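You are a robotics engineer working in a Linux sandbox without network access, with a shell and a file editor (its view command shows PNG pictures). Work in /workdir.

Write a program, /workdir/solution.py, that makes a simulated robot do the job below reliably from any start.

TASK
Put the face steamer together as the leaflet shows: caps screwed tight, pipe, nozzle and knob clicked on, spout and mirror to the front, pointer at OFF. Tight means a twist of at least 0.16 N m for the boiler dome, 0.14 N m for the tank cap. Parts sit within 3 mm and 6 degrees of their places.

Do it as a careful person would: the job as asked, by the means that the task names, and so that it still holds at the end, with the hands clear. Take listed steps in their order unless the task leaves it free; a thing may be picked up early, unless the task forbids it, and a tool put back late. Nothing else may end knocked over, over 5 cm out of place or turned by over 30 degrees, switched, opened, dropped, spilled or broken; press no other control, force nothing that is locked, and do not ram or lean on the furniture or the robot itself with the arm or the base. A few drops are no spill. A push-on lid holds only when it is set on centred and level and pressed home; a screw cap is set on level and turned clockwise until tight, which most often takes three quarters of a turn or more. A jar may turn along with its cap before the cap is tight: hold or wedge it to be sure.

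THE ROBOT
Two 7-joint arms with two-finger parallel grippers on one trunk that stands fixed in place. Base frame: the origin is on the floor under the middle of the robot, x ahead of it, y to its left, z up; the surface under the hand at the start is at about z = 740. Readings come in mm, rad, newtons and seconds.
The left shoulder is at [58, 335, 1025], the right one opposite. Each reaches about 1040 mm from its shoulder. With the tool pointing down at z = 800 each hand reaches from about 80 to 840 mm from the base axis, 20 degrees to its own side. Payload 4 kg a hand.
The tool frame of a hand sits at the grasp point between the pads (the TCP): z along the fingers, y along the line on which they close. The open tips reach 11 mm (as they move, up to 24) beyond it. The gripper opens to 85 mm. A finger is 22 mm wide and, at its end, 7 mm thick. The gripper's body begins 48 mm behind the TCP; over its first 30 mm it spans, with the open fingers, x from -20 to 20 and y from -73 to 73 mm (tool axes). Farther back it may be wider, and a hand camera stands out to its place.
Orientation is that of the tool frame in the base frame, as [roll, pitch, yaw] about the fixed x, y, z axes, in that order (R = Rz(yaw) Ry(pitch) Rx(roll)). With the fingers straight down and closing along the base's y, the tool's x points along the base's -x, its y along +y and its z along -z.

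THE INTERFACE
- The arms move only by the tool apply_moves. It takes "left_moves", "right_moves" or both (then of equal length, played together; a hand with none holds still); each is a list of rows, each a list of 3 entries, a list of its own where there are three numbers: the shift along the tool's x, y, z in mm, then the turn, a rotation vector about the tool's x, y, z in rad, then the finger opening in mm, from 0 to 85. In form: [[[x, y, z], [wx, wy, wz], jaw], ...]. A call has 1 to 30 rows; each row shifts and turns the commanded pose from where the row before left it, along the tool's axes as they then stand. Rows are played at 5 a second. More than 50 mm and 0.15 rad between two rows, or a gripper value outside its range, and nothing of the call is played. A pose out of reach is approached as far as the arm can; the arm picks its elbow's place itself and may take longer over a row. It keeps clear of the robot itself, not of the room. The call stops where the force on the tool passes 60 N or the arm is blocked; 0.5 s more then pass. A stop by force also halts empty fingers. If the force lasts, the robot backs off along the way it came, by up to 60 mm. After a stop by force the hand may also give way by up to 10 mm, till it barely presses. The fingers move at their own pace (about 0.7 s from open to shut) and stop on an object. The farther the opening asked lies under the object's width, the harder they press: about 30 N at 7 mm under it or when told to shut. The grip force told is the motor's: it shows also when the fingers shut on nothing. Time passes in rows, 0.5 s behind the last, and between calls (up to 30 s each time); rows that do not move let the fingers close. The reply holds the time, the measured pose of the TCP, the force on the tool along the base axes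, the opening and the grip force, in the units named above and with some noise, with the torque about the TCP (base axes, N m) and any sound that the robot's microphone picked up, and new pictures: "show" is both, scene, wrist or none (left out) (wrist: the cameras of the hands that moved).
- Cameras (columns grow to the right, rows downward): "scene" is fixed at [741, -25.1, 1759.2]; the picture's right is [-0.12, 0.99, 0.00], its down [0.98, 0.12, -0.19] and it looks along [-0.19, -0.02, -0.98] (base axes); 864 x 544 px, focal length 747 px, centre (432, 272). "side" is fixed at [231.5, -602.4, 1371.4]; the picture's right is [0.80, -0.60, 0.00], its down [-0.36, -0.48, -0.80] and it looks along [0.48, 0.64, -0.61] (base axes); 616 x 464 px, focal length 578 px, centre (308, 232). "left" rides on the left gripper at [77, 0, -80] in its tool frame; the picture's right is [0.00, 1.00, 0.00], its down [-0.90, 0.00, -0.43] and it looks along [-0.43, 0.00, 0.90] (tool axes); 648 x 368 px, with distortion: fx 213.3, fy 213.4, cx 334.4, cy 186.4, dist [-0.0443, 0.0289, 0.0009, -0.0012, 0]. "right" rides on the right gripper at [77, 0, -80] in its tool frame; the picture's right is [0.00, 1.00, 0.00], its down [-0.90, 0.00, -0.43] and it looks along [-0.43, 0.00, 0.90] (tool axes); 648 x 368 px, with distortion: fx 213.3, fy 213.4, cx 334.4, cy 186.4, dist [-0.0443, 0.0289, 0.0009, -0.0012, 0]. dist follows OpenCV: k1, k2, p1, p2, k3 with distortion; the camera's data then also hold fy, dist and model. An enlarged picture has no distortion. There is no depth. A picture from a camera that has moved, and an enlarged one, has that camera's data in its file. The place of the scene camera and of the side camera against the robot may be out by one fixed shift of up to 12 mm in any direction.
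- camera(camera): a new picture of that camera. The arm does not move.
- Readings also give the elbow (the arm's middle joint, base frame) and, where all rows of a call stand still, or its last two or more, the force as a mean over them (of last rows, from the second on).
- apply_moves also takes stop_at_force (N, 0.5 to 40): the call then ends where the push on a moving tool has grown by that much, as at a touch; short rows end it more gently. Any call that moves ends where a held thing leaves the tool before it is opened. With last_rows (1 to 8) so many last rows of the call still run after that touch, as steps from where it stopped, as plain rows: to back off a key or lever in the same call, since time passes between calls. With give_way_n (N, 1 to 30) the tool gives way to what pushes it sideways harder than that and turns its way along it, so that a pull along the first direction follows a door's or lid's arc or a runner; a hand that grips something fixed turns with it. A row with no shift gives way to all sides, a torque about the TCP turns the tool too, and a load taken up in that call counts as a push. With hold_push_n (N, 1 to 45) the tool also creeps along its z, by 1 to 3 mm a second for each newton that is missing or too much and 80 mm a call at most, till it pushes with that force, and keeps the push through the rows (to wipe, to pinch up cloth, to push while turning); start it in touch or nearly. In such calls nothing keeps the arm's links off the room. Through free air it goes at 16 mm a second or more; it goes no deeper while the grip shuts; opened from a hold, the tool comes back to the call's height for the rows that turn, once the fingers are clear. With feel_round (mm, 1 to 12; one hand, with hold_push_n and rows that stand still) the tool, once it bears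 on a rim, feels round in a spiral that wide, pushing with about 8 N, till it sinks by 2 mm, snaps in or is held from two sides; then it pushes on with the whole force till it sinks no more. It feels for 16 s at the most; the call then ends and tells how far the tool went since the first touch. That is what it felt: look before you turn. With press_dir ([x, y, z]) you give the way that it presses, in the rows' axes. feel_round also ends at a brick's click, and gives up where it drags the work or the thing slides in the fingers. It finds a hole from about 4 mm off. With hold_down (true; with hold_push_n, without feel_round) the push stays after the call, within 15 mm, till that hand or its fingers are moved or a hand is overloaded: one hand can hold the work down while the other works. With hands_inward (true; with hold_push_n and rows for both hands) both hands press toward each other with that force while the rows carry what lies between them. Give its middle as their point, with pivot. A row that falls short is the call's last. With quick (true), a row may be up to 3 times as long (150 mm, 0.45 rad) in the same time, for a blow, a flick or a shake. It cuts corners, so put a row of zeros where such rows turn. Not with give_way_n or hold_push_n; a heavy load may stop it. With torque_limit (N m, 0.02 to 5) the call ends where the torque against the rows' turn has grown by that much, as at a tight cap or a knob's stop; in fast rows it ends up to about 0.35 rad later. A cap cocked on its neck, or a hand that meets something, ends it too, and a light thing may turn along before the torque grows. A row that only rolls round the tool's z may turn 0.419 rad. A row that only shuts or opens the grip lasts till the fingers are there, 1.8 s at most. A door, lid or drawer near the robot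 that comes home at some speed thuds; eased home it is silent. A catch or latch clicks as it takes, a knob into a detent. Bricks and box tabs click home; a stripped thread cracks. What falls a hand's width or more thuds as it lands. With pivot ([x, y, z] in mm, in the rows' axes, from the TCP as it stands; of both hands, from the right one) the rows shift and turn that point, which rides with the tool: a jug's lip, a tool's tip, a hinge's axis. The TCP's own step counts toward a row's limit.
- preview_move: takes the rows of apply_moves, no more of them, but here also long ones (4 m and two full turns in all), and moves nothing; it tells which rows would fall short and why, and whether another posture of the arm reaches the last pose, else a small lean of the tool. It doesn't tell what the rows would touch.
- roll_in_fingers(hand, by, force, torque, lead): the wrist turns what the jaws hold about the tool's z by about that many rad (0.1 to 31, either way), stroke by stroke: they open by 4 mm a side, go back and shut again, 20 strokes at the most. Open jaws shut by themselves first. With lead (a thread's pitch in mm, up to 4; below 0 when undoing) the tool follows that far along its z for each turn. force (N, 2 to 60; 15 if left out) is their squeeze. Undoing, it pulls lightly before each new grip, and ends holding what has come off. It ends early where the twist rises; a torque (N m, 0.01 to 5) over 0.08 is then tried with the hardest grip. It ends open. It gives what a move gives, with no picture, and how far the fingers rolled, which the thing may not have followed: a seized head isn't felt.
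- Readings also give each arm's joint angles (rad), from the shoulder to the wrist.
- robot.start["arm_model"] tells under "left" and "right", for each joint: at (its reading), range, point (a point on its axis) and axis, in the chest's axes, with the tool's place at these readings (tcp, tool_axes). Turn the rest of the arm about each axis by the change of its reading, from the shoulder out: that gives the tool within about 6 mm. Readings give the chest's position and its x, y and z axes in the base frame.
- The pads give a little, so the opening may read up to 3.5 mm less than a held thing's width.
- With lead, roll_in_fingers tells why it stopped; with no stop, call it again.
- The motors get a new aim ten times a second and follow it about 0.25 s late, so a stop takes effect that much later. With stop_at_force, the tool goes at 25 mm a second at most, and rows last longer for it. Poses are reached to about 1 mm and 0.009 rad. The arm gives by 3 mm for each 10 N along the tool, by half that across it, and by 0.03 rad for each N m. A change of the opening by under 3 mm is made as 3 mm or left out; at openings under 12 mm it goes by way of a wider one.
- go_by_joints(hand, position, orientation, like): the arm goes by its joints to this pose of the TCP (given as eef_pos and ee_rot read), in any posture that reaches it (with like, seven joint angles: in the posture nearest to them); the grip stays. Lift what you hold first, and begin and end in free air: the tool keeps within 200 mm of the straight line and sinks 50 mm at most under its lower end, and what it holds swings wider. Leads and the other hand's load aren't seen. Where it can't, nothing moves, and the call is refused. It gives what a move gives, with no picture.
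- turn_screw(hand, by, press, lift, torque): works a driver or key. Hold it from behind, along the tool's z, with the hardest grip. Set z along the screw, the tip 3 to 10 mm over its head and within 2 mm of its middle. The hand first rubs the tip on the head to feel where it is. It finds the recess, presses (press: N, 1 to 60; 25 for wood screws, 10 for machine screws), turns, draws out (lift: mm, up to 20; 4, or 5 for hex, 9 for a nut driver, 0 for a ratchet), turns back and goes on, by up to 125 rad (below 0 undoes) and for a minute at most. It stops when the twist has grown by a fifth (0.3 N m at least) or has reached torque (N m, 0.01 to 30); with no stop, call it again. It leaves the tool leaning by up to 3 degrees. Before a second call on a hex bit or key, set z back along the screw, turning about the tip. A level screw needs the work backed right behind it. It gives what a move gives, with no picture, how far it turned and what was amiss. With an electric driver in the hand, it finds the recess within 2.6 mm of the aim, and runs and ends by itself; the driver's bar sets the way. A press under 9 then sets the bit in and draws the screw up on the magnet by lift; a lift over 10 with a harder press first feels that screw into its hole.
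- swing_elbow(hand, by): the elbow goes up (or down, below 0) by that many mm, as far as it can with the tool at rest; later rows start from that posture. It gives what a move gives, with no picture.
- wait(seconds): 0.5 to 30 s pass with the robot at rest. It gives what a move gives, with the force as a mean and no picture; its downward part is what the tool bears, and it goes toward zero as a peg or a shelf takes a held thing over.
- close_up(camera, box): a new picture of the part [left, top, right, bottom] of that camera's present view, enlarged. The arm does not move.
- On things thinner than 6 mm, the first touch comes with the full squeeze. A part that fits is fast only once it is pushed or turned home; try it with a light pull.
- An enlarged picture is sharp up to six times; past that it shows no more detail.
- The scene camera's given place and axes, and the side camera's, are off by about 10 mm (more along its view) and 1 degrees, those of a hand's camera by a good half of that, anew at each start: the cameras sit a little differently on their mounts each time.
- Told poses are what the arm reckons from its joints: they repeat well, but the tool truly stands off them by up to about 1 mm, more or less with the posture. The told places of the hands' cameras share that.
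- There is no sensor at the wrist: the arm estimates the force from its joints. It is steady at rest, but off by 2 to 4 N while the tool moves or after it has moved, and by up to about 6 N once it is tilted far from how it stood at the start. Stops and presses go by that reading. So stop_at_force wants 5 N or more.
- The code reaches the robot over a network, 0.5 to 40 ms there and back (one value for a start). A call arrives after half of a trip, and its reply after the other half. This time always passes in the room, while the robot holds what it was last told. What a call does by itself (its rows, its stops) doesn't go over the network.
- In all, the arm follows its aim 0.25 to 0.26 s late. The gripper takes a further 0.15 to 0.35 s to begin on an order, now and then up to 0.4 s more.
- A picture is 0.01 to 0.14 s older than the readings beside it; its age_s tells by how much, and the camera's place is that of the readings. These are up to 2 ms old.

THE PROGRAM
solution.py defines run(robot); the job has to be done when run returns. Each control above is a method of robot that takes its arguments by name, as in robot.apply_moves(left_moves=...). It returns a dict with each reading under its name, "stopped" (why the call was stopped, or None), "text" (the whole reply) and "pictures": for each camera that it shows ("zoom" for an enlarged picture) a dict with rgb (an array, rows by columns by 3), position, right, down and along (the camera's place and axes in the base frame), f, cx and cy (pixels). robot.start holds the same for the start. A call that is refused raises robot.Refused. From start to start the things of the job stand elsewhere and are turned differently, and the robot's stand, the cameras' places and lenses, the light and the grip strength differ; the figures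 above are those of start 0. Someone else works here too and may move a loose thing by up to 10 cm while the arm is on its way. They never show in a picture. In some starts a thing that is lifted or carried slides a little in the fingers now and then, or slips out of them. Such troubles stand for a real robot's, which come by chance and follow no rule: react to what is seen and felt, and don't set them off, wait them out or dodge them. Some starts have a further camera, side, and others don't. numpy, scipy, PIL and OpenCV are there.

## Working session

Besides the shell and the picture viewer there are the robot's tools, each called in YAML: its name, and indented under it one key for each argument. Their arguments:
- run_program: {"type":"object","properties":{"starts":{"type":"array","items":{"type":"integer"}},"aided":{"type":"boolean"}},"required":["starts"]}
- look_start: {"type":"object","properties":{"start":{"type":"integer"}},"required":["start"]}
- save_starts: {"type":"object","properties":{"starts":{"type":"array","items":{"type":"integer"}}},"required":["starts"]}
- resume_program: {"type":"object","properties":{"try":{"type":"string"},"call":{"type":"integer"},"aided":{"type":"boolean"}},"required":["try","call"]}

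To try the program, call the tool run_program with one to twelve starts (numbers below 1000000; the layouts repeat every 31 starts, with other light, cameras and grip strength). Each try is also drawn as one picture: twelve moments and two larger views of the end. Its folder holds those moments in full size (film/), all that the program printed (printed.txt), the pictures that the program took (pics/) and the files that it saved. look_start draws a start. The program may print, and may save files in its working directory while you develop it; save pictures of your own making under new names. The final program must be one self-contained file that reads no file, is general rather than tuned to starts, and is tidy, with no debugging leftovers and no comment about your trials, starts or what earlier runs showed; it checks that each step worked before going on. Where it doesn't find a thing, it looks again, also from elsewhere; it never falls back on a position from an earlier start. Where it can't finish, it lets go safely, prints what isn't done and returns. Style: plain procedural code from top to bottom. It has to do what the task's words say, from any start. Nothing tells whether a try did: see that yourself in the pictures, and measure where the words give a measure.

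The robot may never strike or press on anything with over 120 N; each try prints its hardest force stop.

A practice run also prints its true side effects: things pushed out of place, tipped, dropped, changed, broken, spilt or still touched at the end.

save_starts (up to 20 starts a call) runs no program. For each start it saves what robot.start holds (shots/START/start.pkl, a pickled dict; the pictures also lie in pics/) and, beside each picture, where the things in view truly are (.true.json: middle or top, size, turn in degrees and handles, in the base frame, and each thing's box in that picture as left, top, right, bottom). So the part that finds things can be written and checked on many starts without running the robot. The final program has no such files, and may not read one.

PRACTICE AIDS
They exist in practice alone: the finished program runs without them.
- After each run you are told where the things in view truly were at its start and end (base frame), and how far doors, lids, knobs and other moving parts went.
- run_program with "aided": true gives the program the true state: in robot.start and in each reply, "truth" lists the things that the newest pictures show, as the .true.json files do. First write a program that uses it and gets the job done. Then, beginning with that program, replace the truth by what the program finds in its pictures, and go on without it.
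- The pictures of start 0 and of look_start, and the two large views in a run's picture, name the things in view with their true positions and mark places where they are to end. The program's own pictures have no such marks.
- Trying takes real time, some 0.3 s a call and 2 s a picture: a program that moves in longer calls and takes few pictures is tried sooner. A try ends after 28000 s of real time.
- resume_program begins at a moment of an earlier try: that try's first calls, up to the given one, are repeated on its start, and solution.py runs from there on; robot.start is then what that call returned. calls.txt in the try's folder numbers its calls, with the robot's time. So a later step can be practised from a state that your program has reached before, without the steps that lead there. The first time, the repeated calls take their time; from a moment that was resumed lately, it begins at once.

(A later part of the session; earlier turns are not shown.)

```bash
cd /workdir && ls -la . src dev && wc -l src/*.py && cat src/a_head.py src/b_shapes.py
```

```text
.:
total 112
drwxr-xr-x 10 agent agent  4096 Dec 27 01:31 .
drwxr-xr-x 22 root  root   4096 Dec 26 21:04 ..
drwxr-xr-x  2 agent agent  4096 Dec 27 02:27 dev
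drwxr-xr-x  2 agent agent  4096 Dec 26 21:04 pics
drwxr-xr-x 37 agent agent  4096 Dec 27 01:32 runs
drwxr-xr-x 22 agent agent  4096 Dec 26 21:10 shots
-rw-r--r--  1 agent agent 72887 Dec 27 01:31 solution.py
drwxr-xr-x  2 agent agent  4096 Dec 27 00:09 src
drwxr-xr-x  2 agent agent  4096 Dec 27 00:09 src_v1
drwxr-xr-x  2 agent agent  4096 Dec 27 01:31 src_v2
drwxr-xr-x  3 agent agent  4096 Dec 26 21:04 start0

dev:
total 18648
drwxr-xr-x  2 agent agent    4096 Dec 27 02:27 .
drwxr-xr-x 10 agent agent    4096 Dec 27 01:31 ..
-rw-r--r--  1 agent agent    3427 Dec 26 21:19 ba.py
-rw-r--r--  1 agent agent     706 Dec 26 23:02 build.py
-rw-r--r--  1 agent agent    6037 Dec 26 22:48 he.pkl
-rw-r--r--  1 agent agent     293 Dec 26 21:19 he0.pkl
-rw-r--r--  1 agent agent    4306 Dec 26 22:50 kit0.py
-rw-r--r--  1 agent agent  830414 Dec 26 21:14 leaf_a.png
-rw-r--r--  1 agent agent  854205 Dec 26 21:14 leaf_b.png
-rw-r--r--  1 agent agent  843569 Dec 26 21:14 leaf_c.png
-rw-r--r--  1 agent agent  889916 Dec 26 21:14 leaf_d.png
-rw-r--r--  1 agent agent  819154 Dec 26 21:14 leaf_e.png
-rw-r--r--  1 agent agent  907636 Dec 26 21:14 leaf_f.png
-rw-r--r--  1 agent agent 5177231 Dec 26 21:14 leaflet.png
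-rw-r--r--  1 agent agent    4277 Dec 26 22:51 lib.py
-rw-r--r--  1 agent agent    1062 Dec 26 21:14 mosaic.py
-rw-r--r--  1 agent agent    2236 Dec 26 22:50 pp.pkl
-rw-r--r--  1 agent agent     309 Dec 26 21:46 show.py
-rw-r--r--  1 agent agent     474 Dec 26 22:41 show2.py
-rw-r--r--  1 agent agent    1890 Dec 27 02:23 sim0.py
-rw-r--r--  1 agent agent     172 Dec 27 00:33 sub.py
-rw-r--r--  1 agent agent 3638767 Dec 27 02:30 t1.png
-rw-r--r--  1 agent agent 2994917 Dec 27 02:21 t2.png
-rw-r--r--  1 agent agent 1964658 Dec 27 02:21 t3.png
-rw-r--r--  1 agent agent     581 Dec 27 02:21 t_about.py
-rw-r--r--  1 agent agent     794 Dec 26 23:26 t_bias.py
-rw-r--r--  1 agent agent    1709 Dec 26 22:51 t_col.py
-rw-r--r--  1 agent agent    1205 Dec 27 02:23 t_col2.py
-rw-r--r--  1 agent agent    1079 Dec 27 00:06 t_cuc.py
-rw-r--r--  1 agent agent    1296 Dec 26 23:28 t_dims.py
-rw-r--r--  1 agent agent    1711 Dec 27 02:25 t_fall.py
-rw-r--r--  1 agent agent     897 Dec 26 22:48 t_house.py
-rw-r--r--  1 agent agent    2206 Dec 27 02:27 t_insp.py
-rw-r--r--  1 agent agent     499 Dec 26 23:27 t_look.py
-rw-r--r--  1 agent agent    1259 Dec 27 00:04 t_mirror.py
-rw-r--r--  1 agent agent    1140 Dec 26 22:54 t_over.py
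-rw-r--r--  1 agent agent     339 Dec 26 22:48 t_parts.py
-rw-r--r--  1 agent agent     939 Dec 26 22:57 t_reach.py
-rw-r--r--  1 agent agent     770 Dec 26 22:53 t_scene.py
-rw-r--r--  1 agent agent    1575 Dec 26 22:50 t_shape.py
-rw-r--r--  1 agent agent    1423 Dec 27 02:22 t_wb.py
-rw-r--r--  1 agent agent     783 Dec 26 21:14 tile.py
-rw-r--r--  1 agent agent     879 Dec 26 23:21 view.py
-rw-r--r--  1 agent agent    2141 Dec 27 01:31 x_drops.py
-rw-r--r--  1 agent agent    5208 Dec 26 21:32 xlib.py

src:
total 88
drwxr-xr-x  2 agent agent  4096 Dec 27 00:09 .
drwxr-xr-x 10 agent agent  4096 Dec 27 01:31 ..
-rw-r--r--  1 agent agent  1812 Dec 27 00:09 a_head.py
-rw-r--r--  1 agent agent  4463 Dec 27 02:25 b_shapes.py
-rw-r--r--  1 agent agent  7014 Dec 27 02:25 c_kit.py
-rw-r--r--  1 agent agent 11494 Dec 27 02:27 d_vision.py
-rw-r--r--  1 agent agent 10078 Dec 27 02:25 e_arms.py
-rw-r--r--  1 agent agent 12034 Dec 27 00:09 f_looking.py
-rw-r--r--  1 agent agent 19953 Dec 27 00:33 g_job.py
-rw-r--r--  1 agent agent  3606 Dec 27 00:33 z_debug.py
   70 src/a_head.py
   87 src/b_shapes.py
   97 src/c_kit.py
  205 src/d_vision.py
  226 src/e_arms.py
  257 src/f_looking.py
  435 src/g_job.py
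   56 src/z_debug.py
 1433 total
"""Assemble the face steamer in the order of its leaflet.

Lengths are in mm and angles in degrees. Poses are 4 x 4 matrices; a part's frame stands in
the middle of its foot with z up. Things are located by fitting the edges of their shapes
to camera pictures.
"""
from itertools import product
from types import SimpleNamespace as Record

import cv2
import numpy as np
from scipy.optimize import least_squares
from scipy.spatial.transform import Rotation

inverse = np.linalg.inv
norm = np.linalg.norm


# ------------------------------------------------------------------------------------ poses

def shift(x=0.0, y=0.0, z=0.0):
    pose = np.eye(4)
    pose[:3, 3] = x, y, z
    return pose


def turn(axis, angle):
    pose = np.eye(4)
    pose[:3, :3] = Rotation.from_euler(axis, angle, degrees=True).as_matrix()
    return pose


def nudge(step):
    """The pose(s) for step(s) made of a shift and a rotation vector."""
    step = np.asarray(step, float)
    pose = np.zeros(step.shape[:-1] + (4, 4))
    pose[..., :3, :3] = Rotation.from_rotvec(np.radians(step[..., 3:])).as_matrix()
    pose[..., :3, 3] = step[..., :3]
    pose[..., 3, 3] = 1
    return pose


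def step_of(pose):
    return np.r_[pose[:3, 3], np.degrees(Rotation.from_matrix(pose[:3, :3]).as_rotvec())]


def place(pose, points):
    return points @ np.swapaxes(pose[..., :3, :3], -1, -2) + pose[..., None, :3, 3]


def unit(vectors):
    return vectors / np.maximum(norm(vectors, axis=-1, keepdims=True), 1e-9)


def wrap(angle):
    return (angle + 180) % 360 - 180


def yaw_of(pose):
    return np.degrees(np.arctan2(pose[1, 0], pose[0, 0]))


def tilt_of(pose):
    return np.degrees(np.arccos(np.clip(pose[2, 2], -1, 1)))


def gap(a, b):
    """The horizontal distance between two poses."""
    return norm(a[:2, 3] - b[:2, 3])


# ----------------------------------------------------------------------------------- shapes

# Log red / green, log blue / green and log brightness against the picture, then their spreads.
COLOURS = dict(
    teal=(-1.25, -0.05, 0, 0.3, 0.18, 3), orange=(1.12, -0.85, -0.8, 0.33, 0.42, 3),
    yellow=(0.32, -1.9, 0, 0.25, 0.6, 3), white=(0, 0, 0.7, 0.17, 0.15, 1),
    pale=(-0.04, -0.4, 0.9, 0.2, 0.25, 0.9), black=(-0.12, 0.18, -1.8, 0.25, 0.2, 0.9),
    brown=(0.72, -0.13, -1.7, 0.35, 0.25, 0.9), green=(-0.68, -0.68, -2, 0.35, 0.42, 1.1),
    copper=(0.45, -0.22, -0.8, 0.5, 0.33, 1.5), steel=(-0.03, 0.08, 0, 0.25, 0.2, 3),
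    glass=(-0.65, 0.47, -0.1, 0.2, 0.16, 0.8), blue=(-0.48, 0.4, -0.5, 0.22, 0.2, 2),
    shiny=(0, 0, 0, 0.8, 0.9, 3))


def solid(colour, profile, core=(0, 0), sides=48, pose=np.eye(4), spacing=2.0):
    """Sweep a profile of (radius, height) points round a rectangular core.

    The result holds the faces, coloured spots on them, and samples of every edge with the
    normals on its two sides.
    """
    angle = (np.arange(sides) + 0.5) * 2 * np.pi / sides
    around = np.c_[np.cos(angle), np.sin(angle)] / np.cos(np.pi / sides)
    rings = np.array([np.c_[(around * r + np.sign(around) * core) * (r > 0), np.full(sides, z)]
                      for r, z in profile])
    rings = place(pose, rings)
    after = np.roll(rings, -1, axis=1)
    faces = np.stack([rings[:-1], after[:-1], after[1:], rings[1:]], axis=2)
    normals = unit(np.cross(faces[:, :, 2] - faces[:, :, 0], faces[:, :, 3] - faces[:, :, 1]))
    padded = np.concatenate([0 * normals[:1], normals, 0 * normals[:1]])
    start, end, one, other = (np.concatenate(pair).reshape(-1, 3) for pair in (
        (rings, rings[:-1]), (after, rings[1:]),
        (padded[:-1], normals), (padded[1:], np.roll(normals, 1, axis=1))))
    length = norm(end - start, axis=1)
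    count = np.ceil(length / spacing - 0.05).astype(int)
    edge = np.repeat(np.arange(len(count)), count)
    along = np.concatenate([(np.arange(n) + 0.5) / n for n in count if n])
    area = norm(np.cross(faces[:, :, 2] - faces[:, :, 0], faces[:, :, 3] - faces[:, :, 1]), axis=2)
    faces, normals, random = faces.reshape(-1, 4, 3), normals.reshape(-1, 3), np.random.default_rng(0)
    face = random.choice(area.size, int(area.sum() / 6 / spacing ** 2) + 1, p=area.ravel() / area.sum())
    return dict(faces=faces, normals=normals,
                spots=np.einsum('ij,ijk->ik', random.dirichlet(np.ones(4) / 2, len(face)), faces[face]),
                spot_normals=normals[face], spot_colours=np.full(len(face), colour),
                points=start[edge] + along[:, None] * (end - start)[edge],
                tangents=unit(end - start)[edge], one=one[edge], other=other[edge],
                lengths=(length / np.maximum(count, 1))[edge])


def block(colour, size, pose=np.eye(4), spacing=2.0):
    x, y, z = size
    return solid(colour, [(0, 0), (0.5, 0), (0.5, z), (0, z)], (x / 2 - 0.5, y / 2 - 0.5), 4, pose, spacing)


def patch(colour, size, pose):
    """A flat rectangle, or a disc if one length is given."""
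    if len(size) == 1:
        return solid(colour, [(size[0] / 2, 0), (0, 0)], pose=pose)
    return solid(colour, [(0.5, 0), (0, 0)], (size[0] / 2 - 0.5, size[1] / 2 - 0.5), 4, pose)


def joined(*solids):
    return {key: np.concatenate([s[key] for s in solids]) for key in solids[0]}


def moved(shape, pose):
    places = {key: place(pose, shape[key]) for key in ('faces', 'spots', 'points')}
    directions = {key: shape[key] @ pose[:3, :3].T for key in ('normals', 'spot_normals', 'tangents', 'one', 'other')}
    return {**shape, **places, **directions}


def middle_of(shape, pose=np.eye(4)):
    """The point halfway up the thing's axis."""
    return pose[:3, 3] + pose[:3, 2] * shape['points'][:, 2].max() / 2


def hidden(points, eye, shape):
    """Which points the shape hides from the eye; all are given in the shape's frame."""
    corners = shape['faces'] - eye
    facing = np.einsum('ij,ij->i', shape['normals'], corners[:, 0])
    front = facing < 0
    corners, rays = corners[front], points - eye
    sides = np.cross(corners, np.roll(corners, -1, axis=1))
    inside = np.ones((len(points), len(corners)), bool)
    for k in range(4):
        inside &= rays @ sides[:, k].T <= 1e-6
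    hit = facing[front] / np.minimum(rays @ shape['normals'][front].T, -1e-9)
    return (inside & (hit < 1 - 0.8 / norm(rays, axis=1)[:, None])).any(axis=1)
```

```bash
cd /workdir && cat src/c_kit.py src/d_vision.py
```

```text
# ---------------------------------------------------------------------------------- the kit

def rounded(r, z, dr, dz):
    """Profile points of a quarter ellipse from (r, z) to (r - dr, z + dz)."""
    return [(r - dr + dr * np.cos(a), z + dz * np.sin(a)) for a in np.linspace(0, np.pi / 2, 6)]


TABLE, TRAY_FLOOR, DECK = 740, 4, 52
TANK_AT, BOILER_AT, KNOB_AT = shift(55, 22), shift(-52, 15), shift(-58, -50)
VIAL_AT, BATTERY_AT, MIRROR_AT = shift(0, -46), shift(60, -46), shift(2, 60)
SPOUT = shift(z=24.8) @ turn('x', 72)
DISC = shift(z=125) @ turn('x', 90)

TRAY = solid('blue', [(14, 0), (14, 12), (10, 12), (10, TRAY_FLOOR), (0, TRAY_FLOOR)], (106, 131), 16, spacing=6)
HOUSING = joined(
    solid('white', [(22.4, 0)] + rounded(22.4, DECK - 4, 4, 4) + [(0, DECK)], (82.6, 52.6), 32, spacing=4),
    solid('copper', [(25.4, DECK), (25.4, 63.5), (21.6, 63.5), (21.6, 26)], pose=BOILER_AT),
    solid('steel', [(4, DECK), (4, 61), (3, 62), (0, 62)], sides=16, pose=KNOB_AT),
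    *[patch('black', size, at @ shift(z=DECK)) for size, at in (
        ((52.8, 52.8), TANK_AT), ((46.8, 18.8), BATTERY_AT), ((10.6, 6.6), MIRROR_AT), ((20.4,), VIAL_AT))])
SHAPES = dict(
    tank=joined(solid('glass', [(0, 0), (2.7, 0), (5.3, 2.6), (5.3, 80), (0, 80)], (20.3, 20.3), 16),
                solid('glass', [(16.8, 80), (16.8, 92), (12.6, 92), (12.6, 80)])),
    cup=solid('steel', [(0, 0), (18.8, 0), (20.85, 2), (20.85, 55.9), (17.95, 55.3), (17.95, 4)]),
    filter=joined(solid('white', [(0, 0), (9, 0), (11, 2), (11, 61)]),
                  solid('yellow', [(0, 61), (15.4, 61), (15.4, 71), (0, 71)])),
    ring=solid('orange', [(22.1, 0), (25.5, 0), (25.5, 8.1), (22.2, 8.1), (21.6, 7.5), (21.6, 0.5), (22.1, 0)]),
    basket=solid('teal', [(0, 0), (15.7, 0), (17.2, 1.5), (17.2, 20.5), (21, 20.5), (21, 30.9), (15.6, 30.9),
                          (14.1, 29.5), (14.1, 4)]),
    cucumber=joined(solid('green', [(11.1, 0), (11.9, 0)] + rounded(11.9, 38.7, 1.3, 1.3)), patch('pale', [22.2], shift(z=40)),
                    patch('pale', [22.2], turn('x', 180))),
    cap=solid('teal', [(0, 24), (17.6, 24), (17.6, 0), (22.2, 0), (22.2, 26.5), (20.7, 28), (0, 28)]),
    dome=joined(solid('white', [(26.4, 50), (26.4, 0), (30, 0), (30, 56), (27, 62.8), (15.4, 62.8), (15.4, 77.5), (13.9, 79),
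                                (10.85, 79), (10.85, 59)]), solid('copper', [(30.2, 3.4), (30.2, 10.9)])),
    knob=joined(solid('teal', [(4.4, 10), (4.4, 0.5), (14, 0.5), (14, 15.6), (12.5, 17.1), (0, 17.1)]),
                patch('white', (12.5, 2.9), shift(6.1, 0, 17.85))),
    vial=joined(solid('brown', [(0, 0), (8.7, 0), (9.7, 1), (9.7, 33.8), (7.4, 35.4)]),
                solid('black', [(7.4, 35.4), (7.4, 47), (6.4, 48), (0, 48)])),
    battery=joined(solid('black', [(0, 0), (0.1, 0), (1.5, 1.5), (1.5, 54.8), (0.3, 56), (0, 56)], (21.2, 7.35), 16),
                   *[patch('steel', (33, 10), turn('z', side) @ shift(0, -8.9, 42) @ turn('x', 90)) for side in (0, 180)]),
    pipe=solid('copper', [(16, 30), (16, 0), (19.8, 0), (19.8, 39.9), (12.9, 39.9), (12.9, 52.5), (11.4, 54), (8.85, 54),
                          (8.85, 20)]),
    nozzle=joined(solid('white', [(13.5, 15), (13.5, 0), (21, 0)] + rounded(21, 33.8, 13.2, 9.3) + [(0, 43.1)]),
                  solid('teal', [(10.9, 12), (13.9, 37.9), (12.9, 38.9), (10.5, 38.9)], pose=SPOUT),
                  patch('black', [21], SPOUT @ shift(z=38.9))),
    mirror=joined(block('shiny', (9.5, 5.6, 97)), patch('shiny', [51.8], DISC @ shift(z=4.4)),
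                  solid('teal', [(0, -5), (28, -5), (29, -4), (29, 3.3), (28, 4.3), (25.9, 4.3)], pose=DISC)))


def kit_part(seat, entry, width, zone, symmetry=0, spins=range(0, 360, 10), **special):
    """What the robot needs to know about a part besides its shape.

    seat      its place on the housing
    entry     how far above that place it can first touch its seat
    width     its width between the pads, and zone the heights at which they may touch it
    symmetry  the turn after which it is the same again (0: round)
    spins     the turns of the tool against the part at which it can be gripped
    leans     the angles from the vertical at which the tool can take it
    slants    the angles from the horizontal at which the fingers can close on it
    offset    how far from its axis it is gripped
    squeeze   how far under its width the jaws are told to close
    play      how far it may slide and turn in the fingers
    stands    its height over the tray
    likeness  the least score of a true sighting
    finish    whether it is only set in, dropped on, screwed or snapped
    rests     how far above its place it may come to rest before that
    press     the opening of the fingers that press it home, and the height at which they touch it
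    """
    usual = dict(leans=(0, 8, 15, 22, 30, -12, -22), slants=(0,), offset=0, squeeze=8,
                 play=(2, 0.3, 3.5, 0.4, 4, 0.5), stands=0, likeness=0.2, finish='set', rests=0, press=None)
    return Record(seat=seat, entry=entry, width=width, zone=zone, symmetry=symmetry, spins=np.array(spins),
                  **{**usual, **special})


# In the order of the leaflet. The housing's front is its -y side, and OFF lies along its x.
PARTS = dict(
    cup=kit_part(BOILER_AT @ shift(z=26), 37.5, 41.8, (40, 56), likeness=0.26),
    tank=kit_part(TANK_AT @ shift(z=32), 20, 51.6, (52, 80), 90, (0, 90, 180, 270), likeness=0.15),
    filter=kit_part(TANK_AT @ shift(z=63.5), 60.5, 31, (61.7, 71)),
    ring=kit_part(BOILER_AT @ shift(z=64), 18, 6.4, (2.8, 8), leans=(0,), offset=23, squeeze=6.4,
                  play=(1.5, 1, 1.5, 5, 5, 0.5), stands=7.5, finish='drop', rests=15.7, press=(45, 8.1)),
    basket=kit_part(BOILER_AT @ shift(z=61.7), 20.5, 42, (21.3, 31), likeness=0.25),
    cucumber=kit_part(BOILER_AT @ shift(z=66), 27, 24, (28.5, 38.5), squeeze=2),
    dome=kit_part(BOILER_AT @ shift(z=52.7), 53.5, 60, (32, 56), finish='screw', rests=4.5),
    cap=kit_part(TANK_AT @ shift(z=112), 23, 44.6, (6, 26), likeness=0.25, finish='screw', rests=4.5),
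    knob=kit_part(KNOB_AT @ shift(z=52.2), 10, 28, (3.5, 16), 360, play=(2, 0.3, 3, 0.4, 4, 4), likeness=0.18,
                  finish='snap', rests=3, press=(0, 17.8)),
    vial=kit_part(VIAL_AT @ shift(z=32), 20, 19.6, (22, 34), likeness=0.15),
    battery=kit_part(BATTERY_AT @ shift(z=26), 26, 45.6, (32, 55), 180, (90, 270)),
    pipe=kit_part(BOILER_AT @ shift(z=115.8), 16, 39.8, (14, 40), likeness=0.17, finish='snap', rests=6,
                  press=(29, 39.9)),
    nozzle=kit_part(BOILER_AT @ shift(z=155.8), 14, 42, (10, 34), 360,
                    [side + aside for side in (90, 270) for aside in range(-24, 25, 8)],
                    play=(2, 0.3, 3, 0.4, 4, 4), finish='snap', rests=6, press=(0, 43.1)),
    mirror=kit_part(MIRROR_AT @ shift(z=32), 20, 58, (113, 137), 360, (90, 270), play=(2, 0.3, 3, 1.5, 3, 1.5),
                    leans=(0, 8, 15, -8, -15, -22), slants=(0, 10, 18, 25, 32, -10, -20), likeness=0.17))

# --------------------------------------------------------------------------------- pictures

def make_view(picture, mount=np.eye(4), white=None):
    """Prepare a picture for fitting.

    mount corrects the camera's told pose and white its colour cast; if that is not known yet,
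    the brightest things in the picture are taken to be white.
    """
    u, _, vt = np.linalg.svd(np.c_[picture['right'], picture['down'], picture['along']])
    told = shift(*picture['position'])
    told[:3, :3] = u @ vt
    light = cv2.GaussianBlur((picture['rgb'].astype(np.float32) / 255) ** 2.2, (0, 0), 0.9)
    level = (cv2.GaussianBlur(light.mean(axis=2), (0, 0), 5)[..., None] + 0.004) ** 0.7
    gx, gy = (cv2.Sobel(light, -1, dx, 1 - dx, scale=0.125) / level for dx in (1, 0))
    tensor = np.dstack([(gx * gx).sum(2), (gx * gy).sum(2), (gy * gy).sum(2)])
    energy = tensor[..., 0] + tensor[..., 2]
    floor = max(0.018 ** 2, 6 * np.median(energy))
    lines = np.dstack([tensor[..., 0] - tensor[..., 2], 2 * tensor[..., 1]]) / (energy + floor)[..., None]
    if white is None:
        white = np.median(light[light[..., 1] >= np.percentile(light[..., 1], 93)], axis=0)
    red, green, blue = np.log(light * (white[1] / white) + 0.01).transpose(2, 0, 1)
    brightness = (red + green + blue) / 3
    hues = np.dstack([red - green, blue - green, brightness - np.median(brightness)])
    return Record(told=told, pose=told @ mount, f=picture['f'], hues=hues, white=white, tensor=tensor, floor=floor,
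                  centre=np.array([picture['cx'], picture['cy']]) - 0.5, lines=lines.astype(np.float32),
                  size=np.array(light.shape[1::-1]), margin=-4, blurred={}, blockers=[])


def project(view, pose, points):
    """Pixels of points given in the frame(s) pose."""
    seen = place(inverse(view.pose) @ pose, points)
    return seen[..., :2] / np.maximum(seen[..., 2:], 1) * view.f + view.centre


def sample(image, pixels):
    flat = pixels.reshape(-1, pixels.shape[-2], 2).astype(np.float32)
    values = cv2.remap(image, flat, None, cv2.INTER_LINEAR, borderMode=cv2.BORDER_CONSTANT)
    return values.reshape(pixels.shape[:-1] + (-1,))


def in_sight(view, shape, pose, points, others):
    """Which of a thing's points lie in the picture and are not hidden."""
    seen = (abs(project(view, pose, points) - view.size / 2) < view.size / 2 + view.margin).all(axis=1)
    for blocker, frame in [(shape, pose)] + view.blockers + list(others):
        back = inverse(frame)
        seen[seen] = ~hidden(place(back @ pose, points[seen]), (back @ view.pose)[:3, 3], blocker)
    return seen


def unobstructed(view):
    """The view as if it had no border and nothing stood in front."""
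    return Record(**{**vars(view), 'margin': np.inf, 'blockers': []})


def thinned(indices, most):
    return indices if len(indices) <= most else np.random.default_rng(0).choice(indices, most, replace=False)


def outline(view, shape, pose, others=(), most=900):
    """Samples of the creases and contours of a thing that the view shows."""
    to_eye = (inverse(pose) @ view.pose)[:3, 3] - shape['points']
    one, other = (np.einsum('ij,ij->i', shape[side], to_eye) for side in ('one', 'other'))
    crease = 1 - np.einsum('ij,ij->i', shape['one'], shape['other'])
    contour = one * other <= 0
    chosen = thinned(np.flatnonzero((contour | (crease > 0.2)) & ((one > 0) | (other > 0))), most)
    chosen = chosen[in_sight(view, shape, pose, shape['points'][chosen], others)]
    points = shape['points'][chosen]
    run = project(view, pose, points + 0.1 * shape['tangents'][chosen]) - project(view, pose, points)
    weights = norm(run, axis=1) * 10 * shape['lengths'][chosen] * np.where(contour, 1, 0.6 * crease)[chosen]
    return Record(points=points, normals=unit(run[:, ::-1] * [1, -1]), weights=weights)


def edge_scores(view, edges, poses, blur):
    """For each pose, the share of the outline that lies on picture edges of its direction."""
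    if len(edges.points) < 5:
        return np.zeros(poses.shape[:-2])
    if blur not in view.blurred:
        view.blurred[blur] = cv2.GaussianBlur(view.lines, (0, 0), blur) * max(1, blur / 2)
    nx, ny = edges.normals.T
    seen = sample(view.blurred[blur], project(view, poses, edges.points))
    match = np.clip(seen[..., 0] * (nx * nx - ny * ny) + seen[..., 1] * 2 * nx * ny, -0.3, 1)
    return match @ edges.weights / edges.weights.sum()


def colour_scores(view, shape, pose, poses, others=(), most=400):
    """For each of the poses near pose, the share of the surface that has its colour."""
    facing = np.einsum('ij,ij->i', shape['spot_normals'], unit((inverse(pose) @ view.pose)[:3, 3] - shape['spots']))
    chosen = thinned(np.flatnonzero(facing > 0.15), most)
    chosen = chosen[in_sight(view, shape, pose, shape['spots'][chosen], others)]
    if len(chosen) < 5:
        return np.zeros(poses.shape[:-2])
    hues, scores = sample(view.hues, project(view, poses, shape['spots'][chosen])), 1
    for colour in np.unique(shape['spot_colours'][chosen]):
        weights = facing[chosen] * (shape['spot_colours'][chosen] == colour) / facing[chosen].sum()
        match = np.exp(-0.5 * (((hues - COLOURS[colour][:3]) / COLOURS[colour][3:]) ** 2).sum(axis=-1))
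        scores = scores * (match @ weights / weights.sum() + 0.01) ** weights.sum()
    return scores


def match_edges(view, edges, pose, reach):
    """The picture edge next to each outline sample, within reach pixels, and its strength."""
    pixels = project(view, pose, edges.points)
    offsets = np.arange(-reach - 1, reach + 1.01, 0.5)
    tensor = sample(view.tensor, pixels[:, None] + offsets[:, None] * edges.normals[:, None])
    nx, ny = edges.normals.T[..., None]
    across = tensor[..., 0] * nx * nx + 2 * tensor[..., 1] * nx * ny + tensor[..., 2] * ny * ny
    power = np.maximum(across - 3 * (tensor[..., 0] + tensor[..., 2] - across), 0)
    before, here, after = np.sqrt(across[:, :-4]), np.sqrt(across[:, 2:-2]), np.sqrt(across[:, 4:])
    peak = (across[:, 2:-2] >= across[:, 1:-3]) & (across[:, 2:-2] >= across[:, 3:-1])
    strength = peak * power[:, 2:-2] / (power[:, 2:-2] + view.floor)
    pick = np.arange(len(pixels)), (strength * np.exp(-(offsets[2:-2] / reach) ** 2)).argmax(axis=1)
    bend = np.minimum(before[pick] - 2 * here[pick] + after[pick], -1e-9)
    offset = offsets[2:-2][pick[1]] + np.clip(0.5 * (before[pick] - after[pick]) / bend, -0.7, 0.7)
    return pixels + offset[:, None] * edges.normals, strength[pick]


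def refine(views, shape, pose_of, step, spread, others):
    """Move a thing by Gauss-Newton steps until its outline lies on the pictures' edges."""
    probes = np.vstack([np.zeros(6), 0.01 * np.eye(6)])
    for reach in (6, 4, 3, 2, 2, 2):
        if reach in (6, 3):
            outlines = [outline(view, shape, pose_of(step), others) for view in views]
        poses = pose_of(step + probes)
        hessian, gradient, matched, total = np.diag(spread ** -2.0), -step / spread ** 2, 0, 0
        for view, edges in zip(views, outlines):
            if len(edges.points) < 5:
                continue
            found, strength = match_edges(view, edges, poses[0], reach)
            errors = ((found - project(view, poses, edges.points)) * edges.normals).sum(axis=2)
            slopes = (errors[0] - errors[1:]) / 0.01
            weights = edges.weights * strength / (1 + (errors[0] / (0.35 * reach)) ** 2)
            hessian = hessian + slopes * weights @ slopes.T / 15
            gradient = gradient + slopes * weights @ errors[0] / 15
            matched, total = matched + weights.sum(), total + edges.weights.sum()
        step = step + np.linalg.solve(hessian, gradient)
    return step, matched / max(total, 200)


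def fit(views, shape, pose, spread, frame=None, others=(), tries=5):
    """The pose that best explains the views, and the share of the outline it explains.

    spread tells how far the thing may be off pose, as a step in the axes of frame.
    """
    frame = pose if frame is None else frame
    spread, rest = np.maximum(spread, 1e-3), inverse(frame) @ pose

    def pose_of(step):
        return frame @ nudge(step) @ rest

    starts = [np.zeros(6)]
    if tries:
        steps = np.random.default_rng(0).uniform(-2.2, 2.2, (3000, 6)) * spread
        poses, marks = pose_of(steps), shape['points'][thinned(np.arange(len(shape['points'])), 12)]
        scores = sum(edge_scores(view, outline(view, shape, pose, others, 220 // len(views)), poses, 3) for view in views)
        pixels = np.hstack([project(view, poses, marks) for view in views])
        for _ in range(tries):
            best = scores.argmax()
            starts.append(steps[best])
            scores[np.abs(pixels - pixels[best]).max(axis=(1, 2)) < 7] = -np.inf
    results = [refine(views, shape, pose_of, step, spread, others) for step in starts]
    step, quality = max(results, key=lambda r: r[1] - 0.004 * ((r[0] / spread) ** 2).sum())
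    return pose_of(step), quality


def best_yaw(view, shape, pose, others=()):
    """The thing turned about its axis so that it looks most like the picture."""
    poses = [pose @ turn('z', yaw) for yaw in range(0, 360, 10)]
    return max(poses, key=lambda p: edge_scores(view, outline(view, shape, p, others), p, 2)
               + colour_scores(view, shape, p, p, others))


def search(view, shape, rests, middle, reach, ground, slack, count=4):
    """Look for a thing that rests in one of the given attitudes on the ground around middle.

    slack tells by how much its height, tilt and yaw may differ from those of the attitudes.
    Returns (score, pose) of the best few fits, best first.
    """
    size = np.ptp(shape['points'], axis=0)[:2].max()
    distance = norm(view.pose[:3, 3] - [*middle, TABLE])
    pitch = max(size / 12, 3)
    cells = int(0.2 * distance / pitch)
    tiles = int(np.ceil(reach / pitch / (2 * cells + 1) - 0.5))
    blur = int(np.clip(0.6 * pitch * view.f / distance, 2, 12))
    offsets = np.mgrid[-cells:cells + 1, -cells:cells + 1].reshape(2, -1).T * pitch
    whole, trials = unobstructed(view), []
    for corner in np.mgrid[-tiles:tiles + 1, -tiles:tiles + 1].reshape(2, -1).T * (2 * cells + 1) * pitch:
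        spots = middle + (corner + offsets)[norm(corner + offsets, axis=1) <= reach]
        spots = np.c_[spots, ground(spots)]
        spots = spots[(abs(project(view, np.eye(4), spots) - view.size / 2) < view.size / 2 + 20).all(axis=1)]
        for rest in rests if len(spots) else ():
            pose, poses = shift(*spots.mean(axis=0)) @ rest, nudge(np.c_[spots, 0 * spots]) @ rest
            colours = colour_scores(whole, shape, pose, poses, most=60)
            likely = np.argsort(-colours)[:400]
            scores = colours[likely] * edge_scores(view, outline(whole, shape, pose, most=110), poses[likely], blur)
            trials += [(scores[k], spots[likely[k]], poses[likely[k]]) for k in np.argsort(-scores)[:20]]
    found = []
    while trials and len(found) < count:
        _, spot, pose = max(trials, key=lambda trial: trial[0])
        trials = [trial for trial in trials
                  if norm(trial[1] - spot) > size / 2 or (trial[2] * pose)[:3, :3].sum() < 2.5]
        spread = [0.7 * pitch, 0.7 * pitch, slack[0], slack[1], slack[1], slack[2]]
        pose, quality = fit([view], shape, pose, spread, shift(*middle_of(shape, pose)), tries=2)
        found.append((quality * colour_scores(view, shape, pose, pose), pose))
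    return sorted(found, key=lambda entry: -entry[0])
```

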